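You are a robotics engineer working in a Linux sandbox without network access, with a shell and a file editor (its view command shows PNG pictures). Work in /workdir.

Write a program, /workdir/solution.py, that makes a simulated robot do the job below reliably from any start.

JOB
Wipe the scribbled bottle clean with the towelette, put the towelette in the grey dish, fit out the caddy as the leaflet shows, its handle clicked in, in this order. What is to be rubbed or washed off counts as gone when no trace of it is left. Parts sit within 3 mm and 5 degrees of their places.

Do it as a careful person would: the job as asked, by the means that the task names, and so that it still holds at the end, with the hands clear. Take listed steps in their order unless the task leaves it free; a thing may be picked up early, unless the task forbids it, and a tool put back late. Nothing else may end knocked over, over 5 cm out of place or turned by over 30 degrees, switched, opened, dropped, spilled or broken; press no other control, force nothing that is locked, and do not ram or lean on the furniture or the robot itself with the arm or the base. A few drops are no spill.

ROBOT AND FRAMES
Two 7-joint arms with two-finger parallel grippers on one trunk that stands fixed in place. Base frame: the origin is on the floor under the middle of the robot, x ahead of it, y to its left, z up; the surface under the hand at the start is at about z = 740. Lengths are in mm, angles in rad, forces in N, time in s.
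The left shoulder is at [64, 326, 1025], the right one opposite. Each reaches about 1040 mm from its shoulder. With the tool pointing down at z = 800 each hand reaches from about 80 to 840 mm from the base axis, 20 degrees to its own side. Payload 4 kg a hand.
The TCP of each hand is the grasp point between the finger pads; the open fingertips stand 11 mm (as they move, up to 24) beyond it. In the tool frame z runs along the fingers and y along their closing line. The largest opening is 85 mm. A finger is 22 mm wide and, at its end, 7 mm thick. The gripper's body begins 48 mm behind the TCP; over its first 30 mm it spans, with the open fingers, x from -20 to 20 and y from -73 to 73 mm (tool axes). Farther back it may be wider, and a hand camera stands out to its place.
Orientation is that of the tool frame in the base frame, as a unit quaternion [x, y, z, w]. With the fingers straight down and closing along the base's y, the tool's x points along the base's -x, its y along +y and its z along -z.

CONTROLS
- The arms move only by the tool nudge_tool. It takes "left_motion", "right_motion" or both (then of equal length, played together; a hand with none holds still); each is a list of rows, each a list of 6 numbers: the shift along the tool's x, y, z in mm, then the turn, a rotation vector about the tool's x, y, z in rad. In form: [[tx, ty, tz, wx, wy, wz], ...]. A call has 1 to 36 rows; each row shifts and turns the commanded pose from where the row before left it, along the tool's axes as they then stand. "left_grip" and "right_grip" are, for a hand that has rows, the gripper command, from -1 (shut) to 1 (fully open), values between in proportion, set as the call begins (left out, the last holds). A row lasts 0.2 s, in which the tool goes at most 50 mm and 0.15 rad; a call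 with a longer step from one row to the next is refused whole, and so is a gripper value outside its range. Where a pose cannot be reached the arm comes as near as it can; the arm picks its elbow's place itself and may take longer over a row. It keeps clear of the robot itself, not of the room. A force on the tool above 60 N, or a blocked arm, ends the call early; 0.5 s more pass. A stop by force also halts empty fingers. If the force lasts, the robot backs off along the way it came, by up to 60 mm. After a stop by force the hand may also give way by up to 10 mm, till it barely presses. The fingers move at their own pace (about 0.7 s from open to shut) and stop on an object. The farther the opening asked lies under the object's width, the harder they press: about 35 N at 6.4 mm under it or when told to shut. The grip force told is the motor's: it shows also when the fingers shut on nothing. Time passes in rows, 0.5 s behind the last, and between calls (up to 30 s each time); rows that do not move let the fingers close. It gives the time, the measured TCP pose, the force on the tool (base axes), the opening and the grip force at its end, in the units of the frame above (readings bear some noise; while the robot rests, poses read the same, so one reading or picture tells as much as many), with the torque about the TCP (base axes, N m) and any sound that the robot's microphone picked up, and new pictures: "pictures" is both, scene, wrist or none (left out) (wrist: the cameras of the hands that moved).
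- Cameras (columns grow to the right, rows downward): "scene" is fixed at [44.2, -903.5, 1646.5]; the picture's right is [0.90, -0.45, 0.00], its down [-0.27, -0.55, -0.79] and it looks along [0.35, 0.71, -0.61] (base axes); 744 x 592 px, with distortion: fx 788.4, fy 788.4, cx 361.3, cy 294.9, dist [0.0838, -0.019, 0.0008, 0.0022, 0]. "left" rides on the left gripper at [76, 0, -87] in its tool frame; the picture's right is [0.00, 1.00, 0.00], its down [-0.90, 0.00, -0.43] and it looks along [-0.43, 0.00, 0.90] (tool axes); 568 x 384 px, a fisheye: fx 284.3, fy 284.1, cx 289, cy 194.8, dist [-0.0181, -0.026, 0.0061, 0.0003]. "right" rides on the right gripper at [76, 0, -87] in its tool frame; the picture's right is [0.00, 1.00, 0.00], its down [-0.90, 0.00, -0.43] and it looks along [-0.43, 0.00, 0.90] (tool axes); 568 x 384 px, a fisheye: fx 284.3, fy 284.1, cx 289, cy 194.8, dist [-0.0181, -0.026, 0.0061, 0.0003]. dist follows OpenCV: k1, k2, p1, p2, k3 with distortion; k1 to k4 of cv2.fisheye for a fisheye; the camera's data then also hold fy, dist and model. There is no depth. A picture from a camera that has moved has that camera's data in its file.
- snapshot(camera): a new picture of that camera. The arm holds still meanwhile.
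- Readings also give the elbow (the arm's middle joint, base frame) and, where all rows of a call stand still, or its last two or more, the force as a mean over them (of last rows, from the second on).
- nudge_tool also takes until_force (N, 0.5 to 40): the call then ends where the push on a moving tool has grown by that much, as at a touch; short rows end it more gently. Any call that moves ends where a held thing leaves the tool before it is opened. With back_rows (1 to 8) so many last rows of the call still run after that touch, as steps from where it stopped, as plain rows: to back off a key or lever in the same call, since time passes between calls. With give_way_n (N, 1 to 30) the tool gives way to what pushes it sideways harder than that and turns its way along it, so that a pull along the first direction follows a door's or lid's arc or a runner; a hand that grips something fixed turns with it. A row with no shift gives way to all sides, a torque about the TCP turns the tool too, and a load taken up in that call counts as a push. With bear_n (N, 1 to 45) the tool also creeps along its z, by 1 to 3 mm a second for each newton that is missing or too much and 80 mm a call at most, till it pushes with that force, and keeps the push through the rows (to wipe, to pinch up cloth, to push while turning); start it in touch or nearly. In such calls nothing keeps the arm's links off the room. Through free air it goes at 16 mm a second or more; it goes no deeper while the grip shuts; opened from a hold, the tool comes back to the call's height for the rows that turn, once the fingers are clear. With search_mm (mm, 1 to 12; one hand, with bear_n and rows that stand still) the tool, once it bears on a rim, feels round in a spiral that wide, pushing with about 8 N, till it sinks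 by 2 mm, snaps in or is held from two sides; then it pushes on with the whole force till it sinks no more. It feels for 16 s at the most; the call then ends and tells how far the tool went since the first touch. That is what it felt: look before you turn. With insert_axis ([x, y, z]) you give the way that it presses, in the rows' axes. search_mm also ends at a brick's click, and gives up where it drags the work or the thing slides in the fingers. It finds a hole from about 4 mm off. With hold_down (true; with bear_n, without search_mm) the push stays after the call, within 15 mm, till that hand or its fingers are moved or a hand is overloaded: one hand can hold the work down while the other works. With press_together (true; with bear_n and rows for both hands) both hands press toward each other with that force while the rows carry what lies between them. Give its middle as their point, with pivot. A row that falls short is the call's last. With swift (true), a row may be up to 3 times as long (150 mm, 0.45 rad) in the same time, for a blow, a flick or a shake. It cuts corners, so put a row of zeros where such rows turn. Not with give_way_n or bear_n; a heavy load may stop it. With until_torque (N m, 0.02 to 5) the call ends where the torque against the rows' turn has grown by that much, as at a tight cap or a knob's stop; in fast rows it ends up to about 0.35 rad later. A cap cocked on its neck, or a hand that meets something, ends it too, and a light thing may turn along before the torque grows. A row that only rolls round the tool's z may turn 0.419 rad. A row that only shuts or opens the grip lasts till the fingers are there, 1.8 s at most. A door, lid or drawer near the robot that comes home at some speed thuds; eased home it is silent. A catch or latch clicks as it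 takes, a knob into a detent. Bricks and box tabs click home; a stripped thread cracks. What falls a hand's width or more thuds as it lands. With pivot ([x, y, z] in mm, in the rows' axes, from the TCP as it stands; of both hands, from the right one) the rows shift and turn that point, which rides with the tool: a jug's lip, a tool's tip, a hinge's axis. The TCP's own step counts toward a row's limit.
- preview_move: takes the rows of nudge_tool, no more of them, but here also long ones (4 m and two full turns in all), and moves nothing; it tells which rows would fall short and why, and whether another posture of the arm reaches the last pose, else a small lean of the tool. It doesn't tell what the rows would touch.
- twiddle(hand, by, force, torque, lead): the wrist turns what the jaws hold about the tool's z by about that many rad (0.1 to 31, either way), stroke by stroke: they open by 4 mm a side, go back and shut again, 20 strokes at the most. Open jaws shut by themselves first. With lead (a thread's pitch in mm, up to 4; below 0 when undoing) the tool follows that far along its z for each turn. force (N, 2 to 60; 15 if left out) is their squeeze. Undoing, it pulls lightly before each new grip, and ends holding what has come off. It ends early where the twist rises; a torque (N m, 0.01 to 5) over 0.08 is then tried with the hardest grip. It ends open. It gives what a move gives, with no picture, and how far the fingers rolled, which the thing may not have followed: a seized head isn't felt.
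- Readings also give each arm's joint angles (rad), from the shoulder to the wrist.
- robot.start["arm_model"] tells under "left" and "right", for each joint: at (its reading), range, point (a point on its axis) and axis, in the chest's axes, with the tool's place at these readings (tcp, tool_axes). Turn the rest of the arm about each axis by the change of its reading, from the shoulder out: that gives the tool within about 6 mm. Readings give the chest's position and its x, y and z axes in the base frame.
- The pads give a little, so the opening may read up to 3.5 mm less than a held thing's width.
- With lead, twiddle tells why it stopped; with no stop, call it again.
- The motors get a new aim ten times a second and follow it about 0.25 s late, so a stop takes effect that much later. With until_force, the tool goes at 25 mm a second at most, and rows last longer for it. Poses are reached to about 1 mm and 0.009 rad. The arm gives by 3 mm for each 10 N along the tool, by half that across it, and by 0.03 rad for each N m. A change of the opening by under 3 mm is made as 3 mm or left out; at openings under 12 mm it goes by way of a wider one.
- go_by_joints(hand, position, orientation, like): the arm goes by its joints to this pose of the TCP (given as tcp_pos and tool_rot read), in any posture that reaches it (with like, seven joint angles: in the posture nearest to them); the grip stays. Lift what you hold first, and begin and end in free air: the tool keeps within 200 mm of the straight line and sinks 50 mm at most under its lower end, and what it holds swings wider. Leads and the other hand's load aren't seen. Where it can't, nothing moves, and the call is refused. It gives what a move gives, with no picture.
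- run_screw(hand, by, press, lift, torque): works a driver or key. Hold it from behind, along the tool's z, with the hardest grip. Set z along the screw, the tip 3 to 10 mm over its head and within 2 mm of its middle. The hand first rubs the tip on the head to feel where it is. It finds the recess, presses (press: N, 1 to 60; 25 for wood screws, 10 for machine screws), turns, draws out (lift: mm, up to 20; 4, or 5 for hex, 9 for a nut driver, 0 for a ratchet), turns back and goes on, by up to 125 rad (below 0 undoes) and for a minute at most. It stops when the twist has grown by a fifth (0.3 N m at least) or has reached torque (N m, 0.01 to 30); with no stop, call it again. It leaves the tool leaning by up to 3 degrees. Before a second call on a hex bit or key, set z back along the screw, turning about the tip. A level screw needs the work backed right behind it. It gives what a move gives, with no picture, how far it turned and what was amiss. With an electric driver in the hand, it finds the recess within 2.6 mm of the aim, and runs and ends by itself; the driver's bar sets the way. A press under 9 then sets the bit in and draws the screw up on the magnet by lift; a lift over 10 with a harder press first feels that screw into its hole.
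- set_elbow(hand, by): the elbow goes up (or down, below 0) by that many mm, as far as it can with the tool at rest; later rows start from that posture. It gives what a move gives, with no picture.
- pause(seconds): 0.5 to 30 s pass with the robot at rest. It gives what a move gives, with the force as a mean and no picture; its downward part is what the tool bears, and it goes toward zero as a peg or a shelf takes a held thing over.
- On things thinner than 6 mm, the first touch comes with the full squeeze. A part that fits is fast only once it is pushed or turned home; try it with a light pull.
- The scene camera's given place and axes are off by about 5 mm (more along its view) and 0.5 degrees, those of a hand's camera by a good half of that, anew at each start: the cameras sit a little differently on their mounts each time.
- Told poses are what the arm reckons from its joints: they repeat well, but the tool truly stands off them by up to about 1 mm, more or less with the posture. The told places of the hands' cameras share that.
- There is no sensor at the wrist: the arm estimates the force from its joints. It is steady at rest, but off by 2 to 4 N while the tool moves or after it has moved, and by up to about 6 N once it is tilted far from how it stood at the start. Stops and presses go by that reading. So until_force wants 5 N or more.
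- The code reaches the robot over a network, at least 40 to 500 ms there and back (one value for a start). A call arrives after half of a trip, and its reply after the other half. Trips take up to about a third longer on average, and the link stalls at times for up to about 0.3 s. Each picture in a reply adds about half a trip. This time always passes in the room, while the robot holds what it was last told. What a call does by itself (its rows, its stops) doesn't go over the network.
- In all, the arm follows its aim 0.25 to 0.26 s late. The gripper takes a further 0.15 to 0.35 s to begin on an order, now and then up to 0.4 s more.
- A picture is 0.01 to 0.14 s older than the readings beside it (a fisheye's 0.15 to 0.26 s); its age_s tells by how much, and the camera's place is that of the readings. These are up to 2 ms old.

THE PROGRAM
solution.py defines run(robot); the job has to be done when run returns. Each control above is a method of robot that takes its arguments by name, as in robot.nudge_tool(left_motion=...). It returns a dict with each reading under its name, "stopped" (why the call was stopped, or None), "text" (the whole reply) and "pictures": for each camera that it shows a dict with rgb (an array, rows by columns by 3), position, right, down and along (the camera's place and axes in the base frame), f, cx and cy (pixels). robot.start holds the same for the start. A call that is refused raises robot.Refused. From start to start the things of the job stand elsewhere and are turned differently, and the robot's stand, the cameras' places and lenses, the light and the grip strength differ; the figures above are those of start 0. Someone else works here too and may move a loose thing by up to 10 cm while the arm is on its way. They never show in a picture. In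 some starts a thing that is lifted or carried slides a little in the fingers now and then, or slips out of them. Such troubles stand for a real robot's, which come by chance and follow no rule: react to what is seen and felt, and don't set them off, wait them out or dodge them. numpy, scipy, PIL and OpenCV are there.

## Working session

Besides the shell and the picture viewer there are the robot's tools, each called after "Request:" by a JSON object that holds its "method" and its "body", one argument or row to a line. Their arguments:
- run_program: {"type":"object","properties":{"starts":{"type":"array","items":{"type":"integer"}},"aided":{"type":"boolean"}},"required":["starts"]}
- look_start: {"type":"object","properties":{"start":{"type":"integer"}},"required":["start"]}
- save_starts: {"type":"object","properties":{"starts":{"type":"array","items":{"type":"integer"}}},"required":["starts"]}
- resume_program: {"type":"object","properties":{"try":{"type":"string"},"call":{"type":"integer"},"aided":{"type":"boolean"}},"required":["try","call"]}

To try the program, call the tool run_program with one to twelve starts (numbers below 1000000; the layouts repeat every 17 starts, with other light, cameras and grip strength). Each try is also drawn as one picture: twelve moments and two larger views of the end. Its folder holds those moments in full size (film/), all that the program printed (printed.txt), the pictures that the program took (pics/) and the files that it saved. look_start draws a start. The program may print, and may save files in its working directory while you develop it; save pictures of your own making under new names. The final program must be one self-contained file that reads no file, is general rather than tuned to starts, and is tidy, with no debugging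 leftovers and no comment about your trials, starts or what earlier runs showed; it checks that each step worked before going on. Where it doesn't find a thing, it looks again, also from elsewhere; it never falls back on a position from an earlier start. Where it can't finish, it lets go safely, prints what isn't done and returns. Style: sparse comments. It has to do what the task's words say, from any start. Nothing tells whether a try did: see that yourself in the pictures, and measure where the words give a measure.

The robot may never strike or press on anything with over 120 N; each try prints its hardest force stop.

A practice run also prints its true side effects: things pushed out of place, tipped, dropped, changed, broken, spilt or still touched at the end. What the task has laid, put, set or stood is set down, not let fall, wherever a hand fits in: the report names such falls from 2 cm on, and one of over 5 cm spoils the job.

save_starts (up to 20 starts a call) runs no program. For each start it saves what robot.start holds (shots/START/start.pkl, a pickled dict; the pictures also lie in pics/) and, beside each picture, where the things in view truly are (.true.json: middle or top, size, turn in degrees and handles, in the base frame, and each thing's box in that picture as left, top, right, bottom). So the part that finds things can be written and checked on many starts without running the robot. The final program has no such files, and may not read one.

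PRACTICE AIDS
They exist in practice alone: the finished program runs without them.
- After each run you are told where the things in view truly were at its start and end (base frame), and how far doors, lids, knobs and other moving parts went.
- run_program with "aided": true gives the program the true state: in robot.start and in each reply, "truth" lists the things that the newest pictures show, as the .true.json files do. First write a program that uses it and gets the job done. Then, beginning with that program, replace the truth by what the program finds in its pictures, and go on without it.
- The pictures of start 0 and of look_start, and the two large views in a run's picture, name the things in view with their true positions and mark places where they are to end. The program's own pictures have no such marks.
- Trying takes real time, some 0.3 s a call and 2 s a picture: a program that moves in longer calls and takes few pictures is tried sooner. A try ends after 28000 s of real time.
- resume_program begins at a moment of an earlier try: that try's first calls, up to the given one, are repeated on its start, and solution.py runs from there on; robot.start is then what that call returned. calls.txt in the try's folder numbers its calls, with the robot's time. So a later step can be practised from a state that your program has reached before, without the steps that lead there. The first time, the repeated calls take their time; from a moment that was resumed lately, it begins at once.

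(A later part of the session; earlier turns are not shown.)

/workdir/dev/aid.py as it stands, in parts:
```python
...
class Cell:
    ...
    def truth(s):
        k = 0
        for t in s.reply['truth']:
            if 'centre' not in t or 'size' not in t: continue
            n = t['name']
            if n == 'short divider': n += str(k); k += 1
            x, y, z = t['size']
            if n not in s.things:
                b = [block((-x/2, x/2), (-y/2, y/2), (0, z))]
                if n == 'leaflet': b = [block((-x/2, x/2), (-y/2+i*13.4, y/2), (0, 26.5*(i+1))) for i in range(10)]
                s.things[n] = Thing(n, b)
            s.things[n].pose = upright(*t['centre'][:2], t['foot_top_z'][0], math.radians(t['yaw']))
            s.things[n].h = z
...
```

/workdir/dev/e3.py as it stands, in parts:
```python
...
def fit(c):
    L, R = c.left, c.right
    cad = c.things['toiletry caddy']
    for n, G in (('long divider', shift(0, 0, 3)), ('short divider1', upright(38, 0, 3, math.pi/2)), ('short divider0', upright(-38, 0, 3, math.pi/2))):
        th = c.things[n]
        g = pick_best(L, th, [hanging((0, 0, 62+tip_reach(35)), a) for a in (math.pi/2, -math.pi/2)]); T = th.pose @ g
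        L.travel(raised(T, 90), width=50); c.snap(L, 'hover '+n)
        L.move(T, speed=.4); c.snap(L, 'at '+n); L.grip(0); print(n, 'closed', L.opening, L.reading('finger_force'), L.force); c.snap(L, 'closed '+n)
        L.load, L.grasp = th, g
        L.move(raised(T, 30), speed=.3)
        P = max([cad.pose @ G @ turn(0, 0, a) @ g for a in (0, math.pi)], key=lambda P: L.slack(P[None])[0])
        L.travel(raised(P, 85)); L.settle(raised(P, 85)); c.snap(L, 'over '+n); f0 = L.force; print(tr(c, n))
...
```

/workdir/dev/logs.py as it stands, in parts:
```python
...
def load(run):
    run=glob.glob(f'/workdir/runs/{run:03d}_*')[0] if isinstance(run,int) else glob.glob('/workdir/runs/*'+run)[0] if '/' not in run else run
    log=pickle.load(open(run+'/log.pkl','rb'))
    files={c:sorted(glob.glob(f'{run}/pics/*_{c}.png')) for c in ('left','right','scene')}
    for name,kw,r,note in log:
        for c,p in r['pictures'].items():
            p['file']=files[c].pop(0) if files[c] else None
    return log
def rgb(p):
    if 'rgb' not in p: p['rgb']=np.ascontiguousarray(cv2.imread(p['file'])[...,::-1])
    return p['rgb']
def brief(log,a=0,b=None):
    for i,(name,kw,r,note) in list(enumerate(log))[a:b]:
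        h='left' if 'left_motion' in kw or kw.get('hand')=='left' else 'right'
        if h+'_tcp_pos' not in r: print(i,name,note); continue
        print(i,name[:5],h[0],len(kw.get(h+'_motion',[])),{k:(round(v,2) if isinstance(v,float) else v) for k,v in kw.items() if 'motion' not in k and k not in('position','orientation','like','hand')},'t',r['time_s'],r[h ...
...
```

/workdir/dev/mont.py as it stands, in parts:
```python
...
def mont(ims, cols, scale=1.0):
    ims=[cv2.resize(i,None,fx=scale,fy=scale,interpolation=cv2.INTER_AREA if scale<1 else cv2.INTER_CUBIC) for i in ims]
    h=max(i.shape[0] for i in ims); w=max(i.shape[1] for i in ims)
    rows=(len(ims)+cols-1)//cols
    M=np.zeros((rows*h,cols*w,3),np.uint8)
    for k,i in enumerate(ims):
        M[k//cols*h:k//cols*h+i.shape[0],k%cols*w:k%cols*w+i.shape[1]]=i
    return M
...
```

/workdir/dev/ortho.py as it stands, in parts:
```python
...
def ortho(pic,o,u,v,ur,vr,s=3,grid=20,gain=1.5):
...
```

View /tmp/a.png

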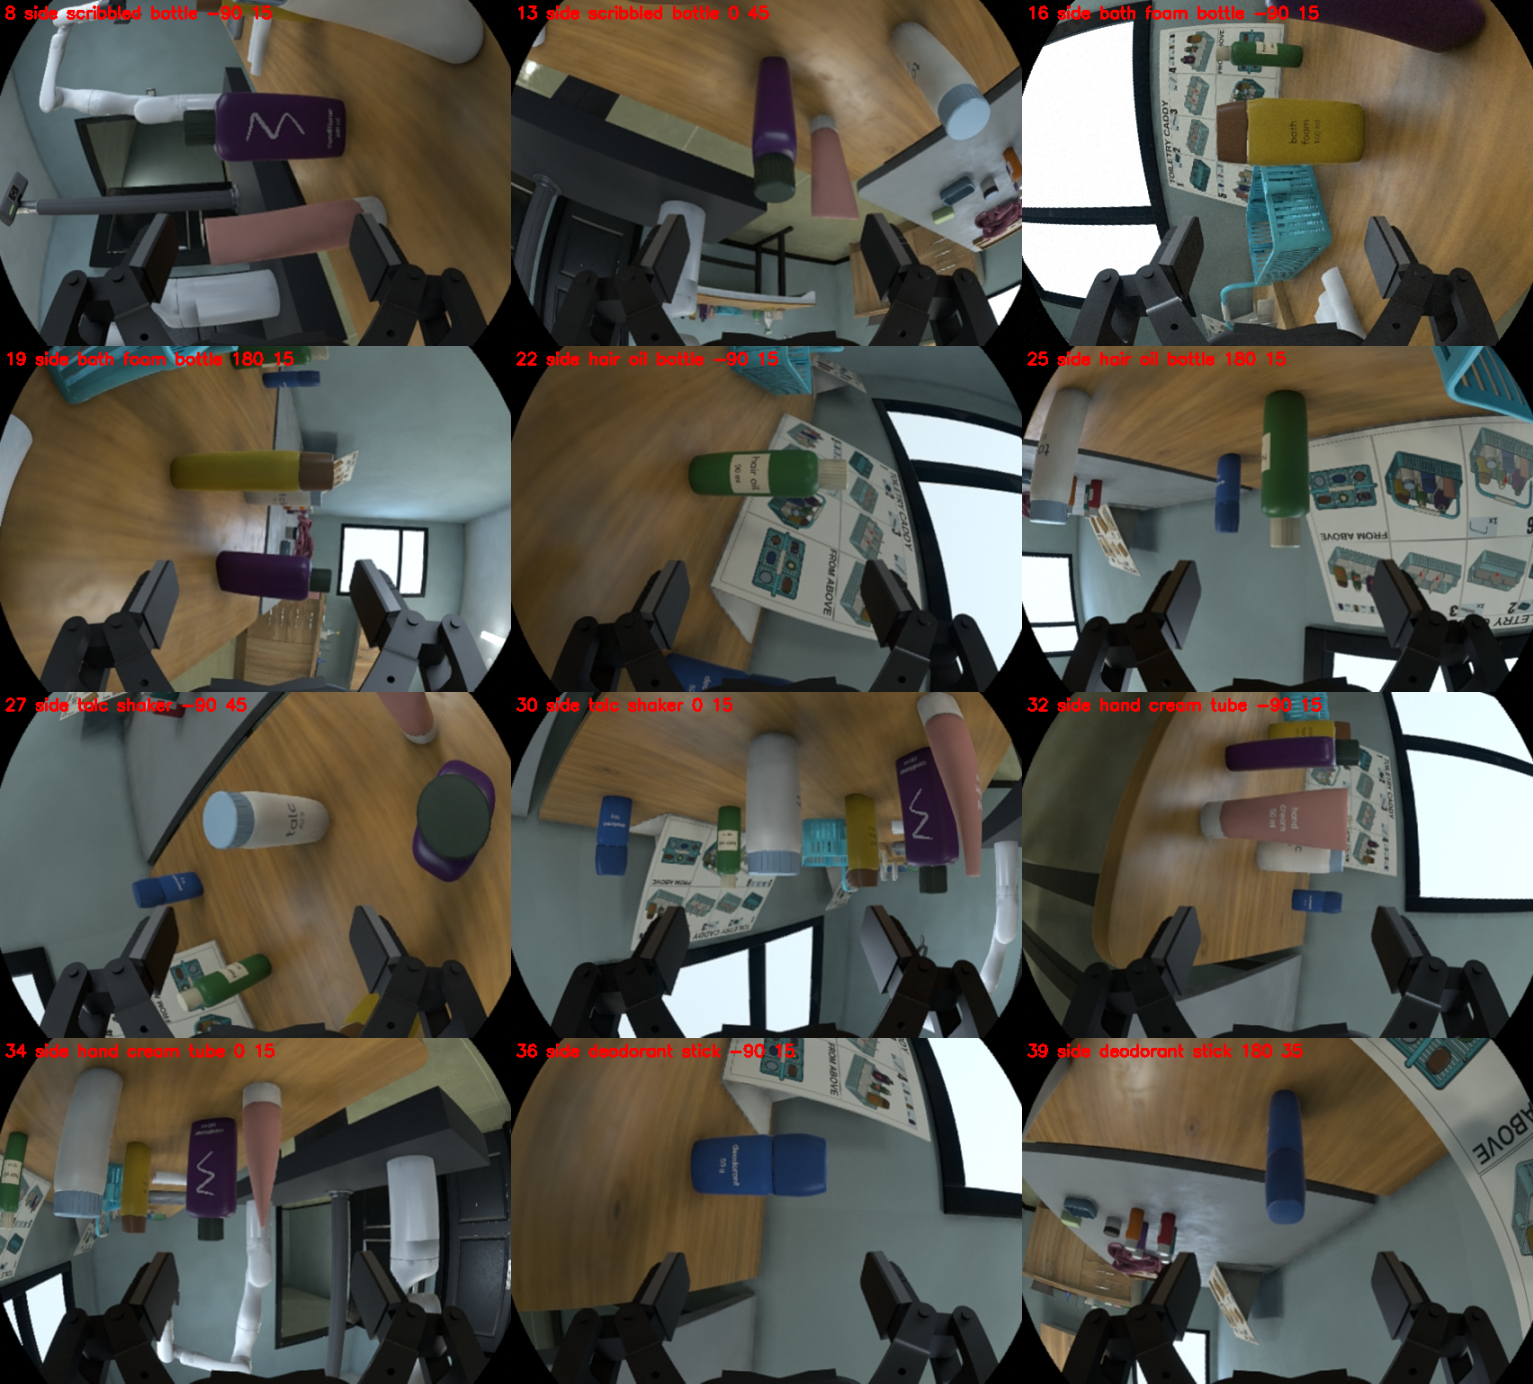

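View /workdir/start0/pics/000_scene.png

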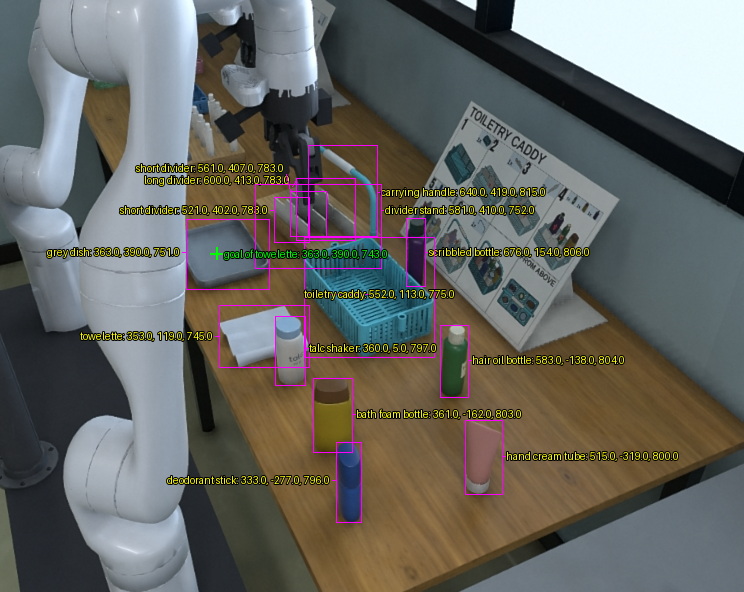

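```bash
cd /workdir && python3 - <<'E'
import sys,math; sys.path.insert(0,'dev')
from logs import *; from mont import mont; from ortho import *
log=load('008_start16')
ims=[]
T={}
for n,kw,r,note in log:
    for t in r.get('truth',[]): T[t['name']]=t
for i,(n,kw,r,note) in enumerate(log):
    if note.startswith('side'):
        w=note.split(); name=' '.join(w[1:-2]); az=float(w[-2])
        t=T[name]; a=math.radians(t['yaw']+az+90)
        for c,p in r['pictures'].items():
            rgb(p)
            im=ortho(p,(*t['centre'][:2],740),(math.cos(a),math.sin(a),0),(0,0,-1),(-38,38),(-142,8),s=3.4,grid=10,gain=1.6)
            cv2.putText(im,note[5:],(5,25),0,.45,(0,0,255),1); ims.append(im)
cv2.imwrite('/tmp/a.png',mont(ims,6,1))
E
```

```text
(no output)
```

View /tmp/a.png

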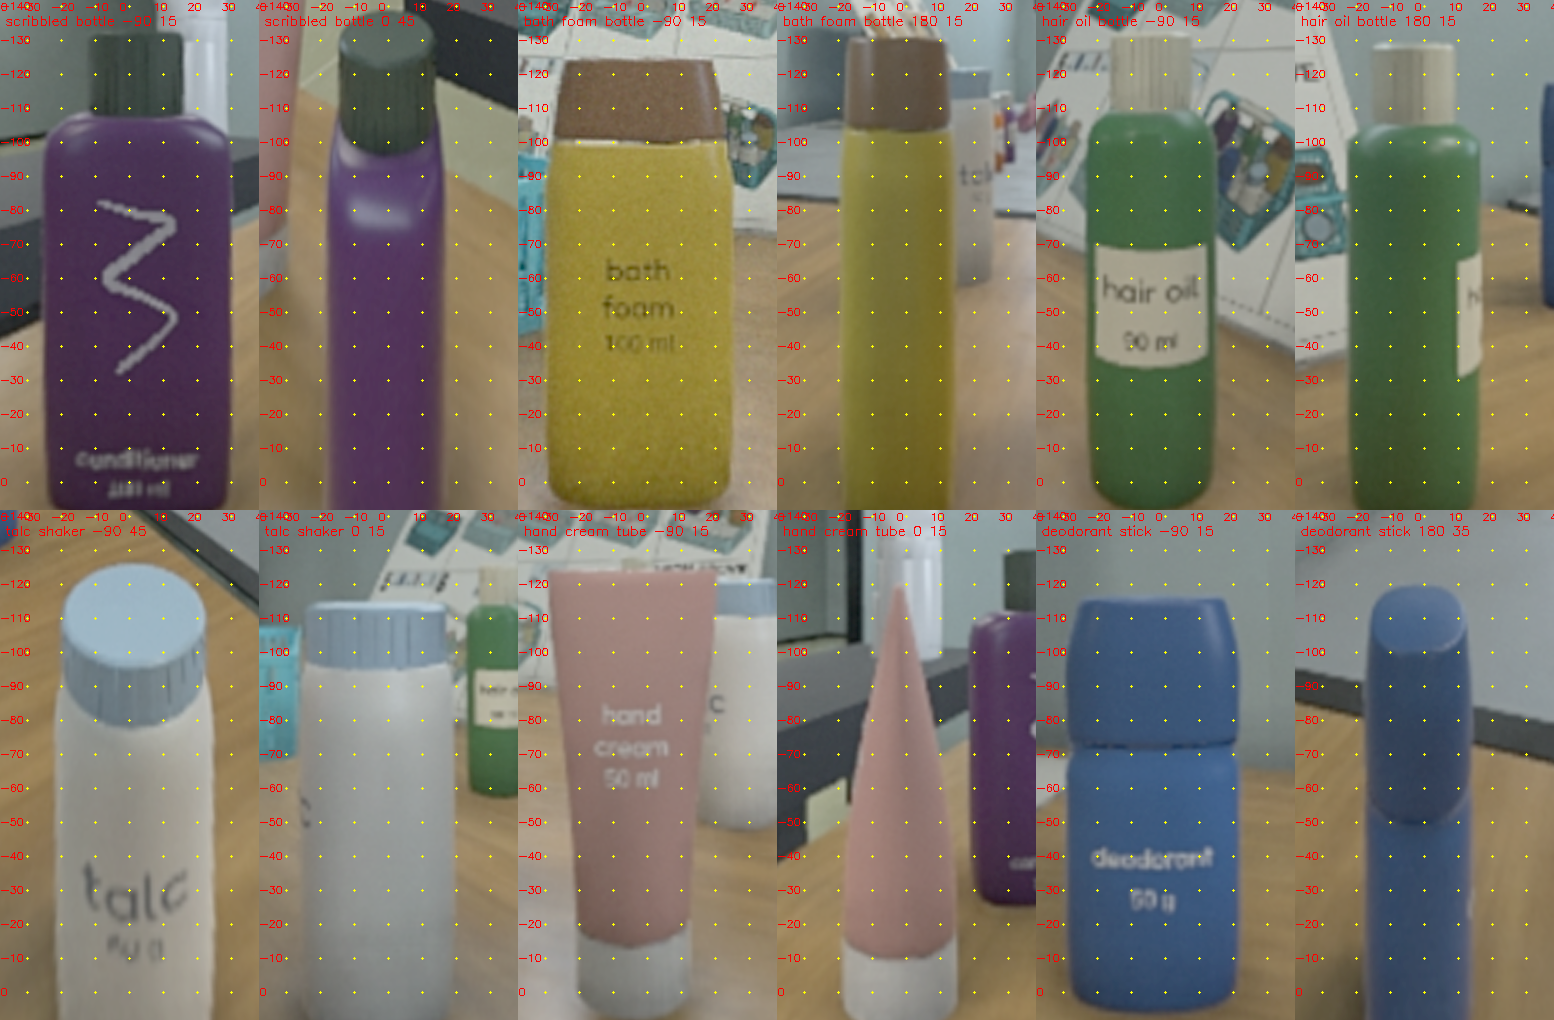

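```bash
cd /workdir && python3 dev/logs.py 008_start0 7 40 | cut -c1-220; python3 dev/logs.py 008_start5 7 40 | cut -c1-220; python3 - <<'E'
import sys,math; sys.path.insert(0,'dev')
from logs import *; from mont import mont; from ortho import *
log=load('008_start0')
ims=[]
for i,(n,kw,r,note) in enumerate(log):
    if 'divider' in note:
        for c,p in r['pictures'].items():
            im=rgb(p)[...,::-1].copy(); cv2.putText(im,f'{i} {note}',(5,20),0,.6,(0,0,255),2); ims.append(im)
        print(i,note,[(t['centre'],t['foot_top_z']) for t in r['truth'] if t['name']=='long divider'], r['left_tcp_pos'])
cv2.imwrite('/tmp/a.png',mont(ims,3,0.9))
print(log[-4][2]['text'][:1500])
E
```

```text
7 nudge l 13 {'left_grip': 0.17} t 35.5 [600.2, 412.3, 920.7] F [0.6, 0.6, -0.2] w 50.5 0.1   
8 nudge l 1 {'pictures': 'wrist'} t 36.4 [600.1, 412.7, 921.2] F [0.7, 0.6, -0.2] w 50.5 0.1  hover long divider 
9 nudge l 6 {} t 38.2 [599.3, 412.7, 829.9] F [-0.1, 2.2, 2.9] w 50.5 0.0   
10 nudge l 1 {'pictures': 'wrist'} t 39.1 [599.3, 412.9, 830.6] F [-0.1, 2.3, 3.1] w 50.5 0.1  at long divider 
11 nudge l 1 {'left_grip': -1.0} t 40.9 [599.3, 413.0, 830.7] F [-0.1, 1.8, 3.1] w 37.1 34.3   
12 nudge l 1 {'pictures': 'wrist'} t 41.7 [599.3, 413.0, 830.7] F [-0.1, 1.9, 3.0] w 37.1 35.0  closed long divider 
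13 nudge l 3 {} t 43.7 [599.8, 412.6, 860.9] F [1.1, -0.9, -0.8] w 35.1 33.7   
14 nudge l 12 {} t 46.8 [552.2, 112.3, 913.0] F [0.9, 1.6, 0.3] w 35.1 34.1   
15 nudge l 1 {} t 47.6 [552.1, 112.7, 913.1] F [0.8, 1.5, 0.4] w 35.1 34.2   
16 nudge l 1 {} t 48.5 [552.1, 112.7, 913.2] F [0.9, 1.5, 0.2] w 35.1 34.3   
17 nudge l 1 {'pictures': 'wrist'} t 49.3 [552.1, 112.7, 913.1] F [0.8, 1.5, 0.2] w 35.1 34.4  over long divider 
18 nudge l 2 {'until_force': 8} t 51.0 [552.1, 112.9, 888.2] F [0.6, 1.1, 0.0] w 35.1 33.8   
19 nudge l 2 {'until_force': 8} t 52.3 [551.8, 112.6, 872.9] F [0.0, -0.2, 2.8] w 35.1 34.2   
20 nudge l 1 {'pictures': 'wrist'} t 53.1 [551.9, 112.6, 873.3] F [0.0, -0.3, 3.0] w 35.1 33.8  entering long divider 
21 nudge l 2 {'until_force': 8} t 54.6 [551.5, 112.9, 853.1] F [2.7, -0.7, 0.4] w 35.1 34.4   
22 nudge l 2 {'until_force': 8} t 55.8 [552.0, 112.9, 838.3] F [0.1, 0.2, 1.9] w 35.1 34.4   
23 nudge l 1 {'until_force': 8} t 57.0 [552.6, 112.6, 837.5] F [0.5, 0.2, 3.6] w 35.1 34.2 stopped in row 1 (left hand): the force on the tool changed by as much  
24 nudge l 6 {'bear_n': 15} t 58.9 [552.9, 112.6, 837.4] F [-1.8, 0.9, 14.6] w 35.1 34.7   
25 nudge l 1 {'left_grip': 0.17} t 60.5 [552.9, 112.7, 837.4] F [0.6, 0.7, 1.5] w 49.9 0.1   
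26 nudge l 5 {} t 62.2 [551.7, 113.3, 920.0] F [1.5, 0.4, -0.3] w 49.9 0.0   
7 nudge l 14 {'left_grip': 0.17} t 36.4 [403.0, 118.8, 894.2] F [2.5, -2.1, 1.0] w 50.4 0.0   
8 nudge l 1 {'pictures': 'wrist'} t 37.2 [402.9, 118.9, 894.1] F [2.8, -0.9, 0.5] w 50.4 0.0  cloth 
9 nudge l 6 {} t 39.0 [402.4, 119.1, 764.6] F [2.0, -0.9, 0.8] w 50.4 0.1   
10 nudge l 5 {'bear_n': 6} t 40.6 [403.1, 119.1, 761.1] F [-1.6, -0.6, 6.8] w 50.4 0.5   
11 nudge l 6 {'left_grip': -1.0, 'bear_n': 6} t 44.5 [404.0, 118.4, 764.1] F [-1.2, -3.3, 6.1] w 2.0 29.9   
12 nudge l 6 {} t 46.3 [403.5, 118.5, 882.5] F [0.5, -0.7, -0.8] w 2.0 29.5   
13 nudge l 1 {'pictures': 'wrist'} t 47.1 [403.4, 118.6, 882.2] F [0.5, -0.7, -0.9] w 2.0 29.2  cloth up 
14 nudge l 11 {} t 49.9 [432.1, 461.6, 1066.9] F [0.7, -2.4, -1.1] w 2.0 30.4   
15 nudge r 13 {'right_grip': 0.59} t 53.3 [391.2, -3.7, 918.0] F [-0.9, 0.4, 0.6] w 68.4 0.1   
16 nudge r 5 {} t 55.0 [390.9, -4.3, 828.1] F [-0.3, -0.2, 0.9] w 68.4 0.0   
17 nudge r 1 {'right_grip': -1.0} t 56.8 [391.4, -3.7, 828.9] F [-0.5, -0.3, 0.8] w 52.4 29.0   
18 nudge r 1 {'pictures': 'wrist'} t 57.6 [391.4, -3.7, 828.9] F [-0.5, -0.2, 0.9] w 52.4 29.2  held 
19 nudge r 2 {} t 58.6 [391.0, -3.6, 848.9] F [-0.4, 0.3, -2.0] w 52.4 29.4   
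8 hover long divider [([600.0, 413.0, 783.0], [745.0, 821.0])] [600.1, 412.7, 921.2]
10 at long divider [([600.0, 413.0, 783.0], [745.0, 821.0])] [599.3, 412.9, 830.6]
12 closed long divider [([600.0, 413.0, 783.0], [745.0, 821.0])] [599.3, 413.0, 830.7]
17 over long divider [([553.0, 113.0, 858.0], [820.0, 896.0])] [552.1, 112.7, 913.1]
20 entering long divider [([553.0, 113.0, 818.0], [780.0, 856.0])] [551.9, 112.6, 873.3]
time_s: 57.0
left_tcp_pos: [552.6, 112.6, 837.5]
left_tool_rot: [1.0, 0.027, -0.001, 0.0]
left_wrist_force: [0.5, 0.2, 3.6]
left_torque: [0.01, 0.1, 0.07]
left_opening: 35.1
left_finger_force: 34.2
left_joint angles: [0.23, 0.777, -0.319, 1.45, 0.271, 0.96, -0.674]
left_elbow: [347.0, 267.8, 1325.9]
right_tcp_pos: [429.4, -460.2, 1070.3]
right_tool_rot: [0.923, 0.386, 0.0, 0.0]
right_wrist_force: [2.6, 2.5, 0.2]
right_torque: [-0.3, 0.42, -0.04]
right_opening: 85.3
right_finger_force: 0.0
right_joint angles: [-0.738, 0.236, -0.508, 1.545, 0.117, 1.391, 1.014]
right_elbow: [125.9, -398.1, 1435.0]
left joints allow a turn about the tool's z of: [4.363, -3.316]
chest position: [0.1, -0.2, 1024.9]
chest axes: [[1.0, 0.0, 0.0], [0.0, 1.0, 0.0], [0.0, 0.0, 1.0]]
stopped in row 1 (left hand): the force on the tool changed by as much as was asked; the commanded pose now lies on the row's line, as far along as the tool got
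```

View /tmp/a.png

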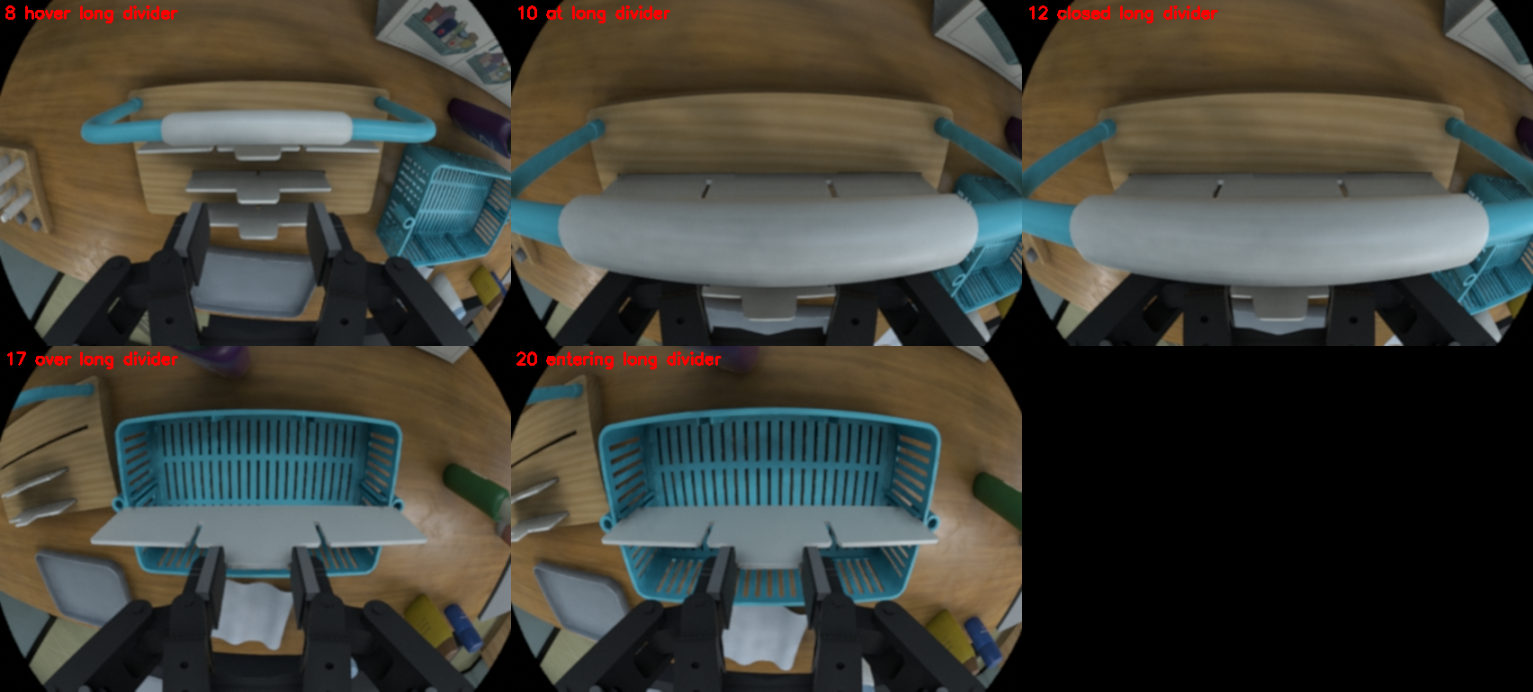

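```bash
cd /workdir && python3 - <<'E'
import sys,math; sys.path.insert(0,'dev')
from logs import *; from mont import mont; from ortho import *
log=load('008_start0')
for i in (24,25,26):
    print(i,log[i][1]); print([l for l in log[i][2]['text'].split('\n') if not l.startswith(('left_','right_','chest','time'))])
a=math.radians(-87)
ims=[]
p=log[17][2]['pictures']['left']; rgb(p)
ims.append(ortho(p,(553+1.5,113,820),(math.cos(a),math.sin(a),0),(0,0,-1),(-125,125),(-90,10),s=5,grid=10,gain=1.2))
p=log[8][2]['pictures']['left']; rgb(p)
a=math.radians(-82)
ims.append(ortho(p,(561+1.5,407,745),(math.cos(a),math.sin(a),0),(0,0,-1),(-125,125),(-90,10),s=5,grid=10,gain=1.2))
cv2.imwrite('/tmp/a.png',mont(ims,1,1))
E
ls runs/002_start0/pics runs/003_start0/pics | head -60
```

```text
24 {'left_motion': [[0.0, 0.0, 0.0, 0.0, 0.0, 0.0], [0.0, 0.0, 0.0, 0.0, 0.0, 0.0], [0.0, 0.0, 0.0, 0.0, 0.0, 0.0], [0.0, 0.0, 0.0, 0.0, 0.0, 0.0], [0.0, 0.0, 0.0, 0.0, 0.0, 0.0], [0.0, 0.0, 0.0, 0.0, 0.0, 0.0]], 'bear_n': 15}
["left joints allow a turn about the tool's z of: [4.363, -3.316]"]
25 {'left_motion': [[0.0, 0.0, 0.0, 0.0, 0.0, 0.0]], 'left_grip': 0.17233294255568588}
["left joints allow a turn about the tool's z of: [4.363, -3.316]"]
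26 {'left_motion': [[0.04497, 0.00117, -11.24991, 0.0, 0.0, 0.0], [0.08994, 0.00234, -22.49982, 0.0, 0.0, 0.0], [0.08994, 0.00234, -22.49982, 0.0, 0.0, 0.0], [0.08994, 0.00234, -22.49982, 0.0, 0.0, 0.0], [0.04497, 0.00117, -11.24991, 0.0, 0.0, 0.0]]}
["left joints allow a turn about the tool's z of: [4.189, -3.316]"]
runs/002_start0/pics:
000_left.json
000_left.png
000_right.json
000_right.png
000_scene.json
000_scene.png
002_left.json
002_left.png
004_left.json
004_left.png
006_left.json
006_left.png
009_left.json
009_left.png
013_right.json
013_right.png
015_right.json
015_right.png
017_right.json
017_right.png
018_scene.json
018_scene.png

runs/003_start0/pics:
000_left.json
000_left.png
000_right.json
000_right.png
000_scene.json
000_scene.png
004_right.json
004_right.png
006_right.json
006_right.png
008_right.json
008_right.png
010_right.json
010_right.png
013_right.json
013_right.png
015_right.json
015_right.png
017_right.json
017_right.png
021_right.json
021_right.png
023_right.json
023_right.png
027_right.json
027_right.png
029_right.json
029_right.png
```

View /tmp/a.png

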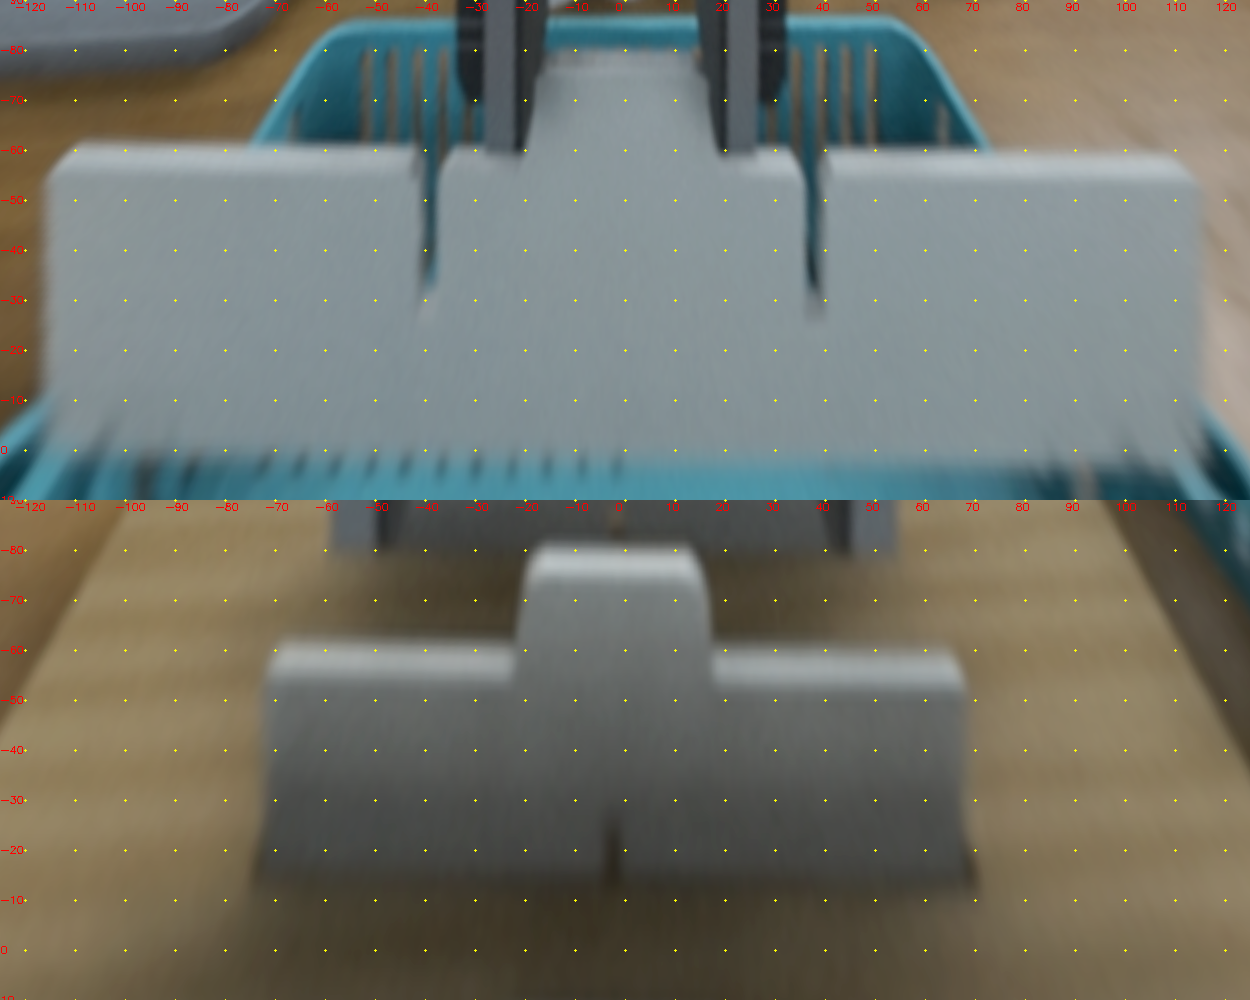

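```bash
cd /workdir && python3 - <<'E'
import sys,math,glob,re,collections; sys.path.insert(0,'dev')
from logs import *
C=collections.Counter()
for run in glob.glob('runs/00[678]*'):
    for i,(n,kw,r,note) in enumerate(load('/workdir/'+run)):
        for l in r['text'].split('\n'):
            if not l.startswith(('left_','right_','chest','time','left joints','right joints')): C[(re.sub(r'[-\d.]+','#',l)[:330], bool(r.get('stopped')))]+=1
for k,v in C.most_common(20): print(v,k)
print(list(load('008_start0')[5][2].keys()))
E
```

```text
3 ('stopped in row # (right hand): the held thing left the tool; the commanded pose is now the measured one', True)
3 ('heard: thud', True)
2 ("stopped in row # (left hand): the force on the tool changed by as much as was asked; the commanded pose now lies on the row's line, as far along as the tool got", True)
1 ('left hand out of reach, approached as far as the arm can: row # (row #: the arm would meet the other arm; short by # mm and # rad)', False)
1 ('stopped in row # (left hand): the held thing left the tool; the commanded pose is now the measured one', True)
['stopped', 'text', 'time_s', 'left_tcp_pos', 'left_tool_rot', 'left_wrist_force', 'left_torque', 'left_opening', 'left_finger_force', 'left_joint angles', 'left_elbow', 'right_tcp_pos', 'right_tool_rot', 'right_wrist_force', 'right_torque', 'right_opening', 'right_finger_force', 'right_joint angles', 'right_elbow', "right joints allow a turn about the tool's z of", 'chest position', 'chest axes', 'truth', 'pictures']
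```

```bash
cd /workdir && python3 - <<'E'
import sys,math,glob,re,collections; sys.path.insert(0,'dev')
from logs import *
for run in ('006_start6','007_start7'):
    log=load(run)
    for i,(n,kw,r,note) in enumerate(log):
        if r.get('stopped'):
            print(run); brief(log,max(0,i-3),i+2)
E
cat runs/007_start7/out.txt | cut -c1-200 | head -60; ls runs/007_start7 runs/007_start7/film; python3 - <<'E'
import json
for t in json.load(open('/workdir/shots/0/pics/000_scene.true.json'))[:3] if isinstance(json.load(open('/workdir/shots/0/pics/000_scene.true.json')),list) else [json.load(open('/workdir/shots/0/pics/000_scene.true.json'))]: print(str(t)[:900])
E
```

```text
006_start6
27 nudge r 1 {'right_grip': -1.0} t 74.3 [387.6, -182.2, 868.7] F [0.7, -0.7, -0.5] w 28.0 35.8   
28 nudge r 1 {'pictures': 'wrist'} t 75.3 [387.6, -182.2, 868.7] F [0.8, -0.7, -0.5] w 28.0 35.9  closed scribbled bottle 
29 nudge r 3 {} t 76.8 [388.0, -182.2, 899.5] F [-0.2, -0.9, -0.1] w 28.8 0.0   
30 nudge r 15 {} t 77.5 [388.6, -181.3, 899.3] F [0.4, -0.9, -0.2] w 0.0 28.0 stopped in row 1 (right hand): the held thing left the tool; the comma  
007_start7
82 nudge r 1 {'right_grip': -1.0} t 168.6 [651.9, -64.3, 851.6] F [-1.6, 0.4, 0.3] w 43.6 40.6   
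83 nudge r 1 {'pictures': 'wrist'} t 169.4 [651.9, -64.3, 851.6] F [-1.6, 0.5, 0.2] w 43.6 40.3  closed talc shaker 
84 nudge r 3 {} t 170.7 [651.9, -64.4, 881.4] F [-0.6, -0.3, -2.1] w 43.6 40.5   
85 nudge r 20 {} t 172.5 [627.5, -68.1, 977.8] F [-0.9, 0.4, -0.3] w 18.0 1.7 stopped in row 6 (right hand): the held thing left the tool; the comma  ['thud']
86 nudge r 1 {'right_grip': 0.99} t 174.3 [627.5, -68.1, 978.2] F [-0.9, 0.5, -0.1] w 85.2 0.0   
007_start7
112 nudge r 1 {'right_grip': -1.0} t 217.5 [308.1, -227.6, 848.7] F [0.3, -0.4, 1.4] w 30.0 40.6   
113 nudge r 1 {'pictures': 'wrist'} t 218.3 [308.1, -227.6, 848.7] F [0.3, -0.5, 1.5] w 30.0 40.7  closed deodorant stick 
114 nudge r 3 {} t 219.6 [308.3, -227.6, 879.0] F [-1.0, -0.4, 0.5] w 30.0 40.5   
115 nudge r 25 {} t 223.6 [437.2, -149.5, 998.3] F [0.0, 0.4, -0.7] w 0.0 28.7 stopped in row 18 (right hand): the held thing left the tool; the comm  ['thud']
116 nudge r 1 {'right_grip': 0.99} t 225.4 [437.3, -149.5, 998.3] F [-0.3, 0.5, -0.4] w 84.8 0.1   
007_start7
135 nudge l 1 {} t 264.9 [542.6, 464.1, 870.8] F [0.2, 0.9, -0.3] w 2.8 35.7   
136 nudge l 1 {} t 265.7 [542.5, 464.1, 870.8] F [0.2, 0.9, -0.3] w 2.8 35.0   
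137 nudge l 1 {} t 266.5 [542.5, 464.1, 870.8] F [0.1, 1.0, -0.3] w 2.8 36.3   
138 nudge l 3 {'until_force': 10} t 268.6 [543.4, 463.6, 850.1] F [0.9, 1.5, 0.1] w 2.8 35.8 stopped in row 3 (left hand): the force on the tool changed by as much  
139 nudge l 1 {'left_grip': -0.53} t 269.8 [542.5, 463.8, 850.4] F [0.3, 0.5, -1.4] w 20.0 0.1   
007_start7
146 nudge l 1 {'left_grip': -1.0} t 278.8 [622.1, 459.1, 836.2] F [-3.1, 2.1, 7.6] w 3.2 36.1   
147 nudge l 1 {'pictures': 'wrist'} t 279.6 [622.1, 459.2, 836.2] F [-3.1, 2.1, 7.9] w 3.2 36.2  closed long divider 
148 nudge l 3 {} t 280.9 [621.7, 457.8, 870.6] F [0.8, 1.0, -0.3] w 2.8 35.5   
149 nudge l 25 {} t 284.1 [490.1, 241.7, 1000.9] F [2.3, 0.8, 0.1] w 0.0 32.6 stopped in row 14 (left hand): the held thing left the tool; the comma  ['thud']
150 nudge l 1 {'left_grip': 0.99} t 285.9 [490.3, 241.4, 1000.9] F [0.2, 2.2, -0.5] w 85.2 0.1   
scribbled bottle slack 0.5001005734112836
 closed 28.0 40.9 [-0.6  0.8  0.7]
 lifted [ 0.3 -0.8 -2.6]
 truth [{'name': 'scribbled bottle', 'centre': [471.0, -89.0, 957.0], 'size': [54.0, 32.0, 132.0], 'yaw': 90.0, 'tilt': 0, 'foot_top_z': [891.0, 1023.0]}] [ 469.9  -89.6 1020. ] 90.16208130496294
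bath foam bottle slack 0.36894420580832227
 closed 28.8 40.2 [-0.4  0.   6.7]
 lifted [-1.   0.9 -2.1]
 truth [{'name': 'bath foam bottle', 'centre': [474.0, -88.0, 958.0], 'size': [56.0, 32.0, 126.0], 'yaw': 91.0, 'tilt': 3, 'foot_top_z': [894.0, 1022.0]}] [ 470.9  -90.  1019.8] 90.16208130496295
hair oil bottle slack 0.6896601323700142
 closed 22.0 40.7 [-2.4 -0.3  6.3]
 lifted [ 1.6  1.  -8. ]
 truth [{'name': 'hair oil bottle', 'centre': [472.0, -88.0, 955.0], 'size': [38.0, 38.0, 128.0], 'yaw': -91.0, 'tilt': 0, 'foot_top_z': [891.0, 1019.0]}] [ 471.1  -90.1 1020.3] -90.0
talc shaker slack 0.5196629330586495
 closed 43.6 40.6 [-1.6  0.4  0.3]
 lifted [ 1.  -0.8 -2.3]
 TROUBLE the right hand was stopped: stopped in row 6 (right hand): the held thing left the tool; the commanded pose is now the measured one
[{'name': 'talc shaker', 'centre': [612.0, 38.0, 762.0], 'size': [44.0, 44.0, 114.0], 'yaw': 171.0, 'tilt': 90, 'foot_top_z': [735.0, 789.0]}]
hand cream tube slack 0.5545915354889117
 closed 10.8 40.6 [-0.6  0.6 -0.6]
 lifted [ 0.3 -1.1 -0.5]
 truth [{'name': 'hand cream tube', 'centre': [471.0, -89.0, 963.0], 'size': [50.0, 33.0, 120.0], 'yaw': -91.0, 'tilt': 1, 'foot_top_z': [903.0, 1023.0]}] [ 470.1  -90.1 1019.8] -89.83791869503705
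deodorant stick slack 0.10025732229753885
 closed 30.0 40.6 [ 0.3 -0.4  1.4]
 lifted [-1.3  0.1 -1. ]
 TROUBLE the right hand was stopped: stopped in row 18 (right hand): the held thing left the tool; the commanded pose is now the measured one
[{'name': 'deodorant stick', 'centre': [431.0, -165.0, 796.0], 'size': [50.0, 30.0, 112.0], 'yaw': -161.0, 'tilt': 0, 'foot_top_z': [740.0, 852.0]}]
short divider0 slack 0.5393291464824288
 closed 2.8 35.5 [-1.2  0.9  1.5]
 lifted [ 1.9  0.9 -3.3]
 truth [{'name': 'short divider', 'centre': [472.0, 119.0, 992.0], 'size': [139.0, 3.0, 76.0], 'yaw': 180.0, 'tilt': 1, 'foot_top_z': [953.0, 1031.0]}, {'name': 'short divider', 'centre': [582.0, 461.
 back stopped in row 3 (left hand): the force on the tool changed by as much as was asked; the commanded pose now lies on the row's line, as far along as the tool got [ 1.4 -0.4 19.1] [0.9 1.5 0.1]
long divider slack 0.7068444022059779
 closed 3.2 36.1 [-3.1  2.1  7.6]
 lifted [ 3.9 -1.1 -8.2]
 TROUBLE the left hand was stopped: stopped in row 14 (left hand): the held thing left the tool; the commanded pose is now the measured one
carrying handle slack 0.5882822481427765
 closed 17.6 40.8 [ 1.2  1.  -2.5]
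 lifted [-1.   0.2  0.4]
 truth [{'name': 'carrying handle', 'centre': [470.0, 120.0, 970.0], 'size': [263.0, 18.0, 139.0], 'yaw': 180.0, 'tilt': 0, 'foot_top_z': [900.0, 1039.0]}] [ 469.6  120.2 1039.7]
 back None [-0.6  0.3  0.6] [1.  0.7 0.7]
done
runs/007_start7:
calls.txt
film
film.png
log.pkl
out.txt
pics
printed.txt
solution.py

runs/007_start7/film:
00_0s.png
01_25s.png
02_47s.png
03_72s.png
04_94s.png
05_113s.png
06_138s.png
07_164s.png
08_195s.png
09_243s.png
10_287s.png
11_324s.png
{'time_s': 0.0, 'things': [{'name': 'towelette', 'centre': [353.0, 119.0, 745.0], 'corners': [[287.0, 63.0, 741.0], [411.0, 51.0, 742.0], [419.0, 187.0, 740.0], [294.0, 192.0, 740.0]], 'top_z': 757.0, 'own_corners': [[294.0, 192.0, 740.0], [287.0, 63.0, 741.0], [411.0, 51.0, 742.0], [419.0, 187.0, 740.0]], 'lies_open': 0.92, 'box': [219, 305, 309, 367]}, {'name': 'scribbled bottle', 'centre': [676.0, 154.0, 806.0], 'size': [54.0, 32.0, 132.0], 'yaw': -114.0, 'tilt': 0, 'foot_top_z': [740.0, 872.0], 'box': [406, 218, 425, 286]}, {'name': 'grey dish', 'top': [363.0, 390.0, 743.0], 'size': [182.0, 138.0], 'yaw': -90.0}, {'name': 'toiletry caddy', 'centre': [552.0, 113.0, 775.0], 'size': [263.0, 146.0, 70.0], 'yaw': -87.0, 'tilt': 0, 'foot_top_z': [740.0, 810.0], 'box': [304, 237, 434, 357]}, {'name': 'long divider', 'centre': [600.0, 413.0, 783.0], 'size': [227.0, 3.0, 76.0], 'yaw': -82.0, 
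```

```bash
cd /workdir
python3 - <<'E'
import sys,math,json,glob; sys.path.insert(0,'dev')
from logs import *; from mont import mont; from ortho import *
ims=[]
for f in sorted(glob.glob('runs/002_start0/pics/0[01][1-9]_[lr]*.png'))+sorted(glob.glob('runs/003_start0/pics/0[012][0-9]_r*.png'))[1:]:
    im=cv2.imread(f); cv2.putText(im,f[5:8]+f[-14:],(5,25),0,.9,(0,0,255),2); ims.append(im)
cv2.imwrite('/tmp/a.png',mont(ims,5,.55))
print(json.load(open('runs/002_start0/pics/002_left.json')))
for t in json.load(open('shots/0/pics/000_scene.true.json'))['things']: print({k:v for k,v in t.items() if k in('name','centre','size','yaw','foot_top_z')})
E
```

```text
{'position': [379.4, 385.6, 1000.7], 'right': [-0.1353, 0.9908, -0.0029], 'down': [0.8556, 0.1182, 0.504], 'along': [0.4998, 0.0657, -0.8637], 'f': 284.3, 'cx': 289.0, 'cy': 194.8, 'fy': 284.1, 'dist': [-0.0181, -0.026, 0.0061, 0.0003], 'model': 'fisheye', 'age_s': 0.182}
{'name': 'towelette', 'centre': [353.0, 119.0, 745.0]}
{'name': 'scribbled bottle', 'centre': [676.0, 154.0, 806.0], 'size': [54.0, 32.0, 132.0], 'yaw': -114.0, 'foot_top_z': [740.0, 872.0]}
{'name': 'grey dish', 'size': [182.0, 138.0], 'yaw': -90.0}
{'name': 'toiletry caddy', 'centre': [552.0, 113.0, 775.0], 'size': [263.0, 146.0, 70.0], 'yaw': -87.0, 'foot_top_z': [740.0, 810.0]}
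{'name': 'long divider', 'centre': [600.0, 413.0, 783.0], 'size': [227.0, 3.0, 76.0], 'yaw': -82.0, 'foot_top_z': [745.0, 821.0]}
{'name': 'short divider', 'centre': [521.0, 402.0, 783.0], 'size': [139.0, 3.0, 76.0], 'yaw': -82.0, 'foot_top_z': [745.0, 821.0]}
{'name': 'short divider', 'centre': [561.0, 407.0, 783.0], 'size': [139.0, 3.0, 76.0], 'yaw': -82.0, 'foot_top_z': [745.0, 821.0]}
{'name': 'bath foam bottle', 'centre': [361.0, -162.0, 803.0], 'size': [56.0, 32.0, 126.0], 'yaw': 156.0, 'foot_top_z': [740.0, 866.0]}
{'name': 'hair oil bottle', 'centre': [583.0, -138.0, 804.0], 'size': [38.0, 38.0, 128.0], 'yaw': 59.0, 'foot_top_z': [740.0, 868.0]}
{'name': 'talc shaker', 'centre': [360.0, 5.0, 797.0], 'size': [44.0, 44.0, 114.0], 'yaw': 10.0, 'foot_top_z': [740.0, 854.0]}
{'name': 'hand cream tube', 'centre': [515.0, -319.0, 800.0], 'size': [50.0, 33.0, 120.0], 'yaw': 124.0, 'foot_top_z': [740.0, 860.0]}
{'name': 'deodorant stick', 'centre': [333.0, -277.0, 796.0], 'size': [50.0, 30.0, 112.0], 'yaw': 79.0, 'foot_top_z': [740.0, 852.0]}
{'name': 'carrying handle', 'centre': [640.0, 419.0, 815.0], 'size': [263.0, 18.0, 139.0], 'yaw': -82.0, 'foot_top_z': [746.0, 885.0]}
{'name': 'grey dish', 'centre': [363.0, 390.0, 751.0], 'size': [190.0, 145.0, 22.0], 'yaw': -90.0, 'foot_top_z': [740.0, 762.0]}
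{'name': 'divider stand', 'centre': [581.0, 410.0, 752.0], 'size': [272.0, 150.0, 24.0], 'yaw': -82.0, 'foot_top_z': [740.0, 764.0]}
```

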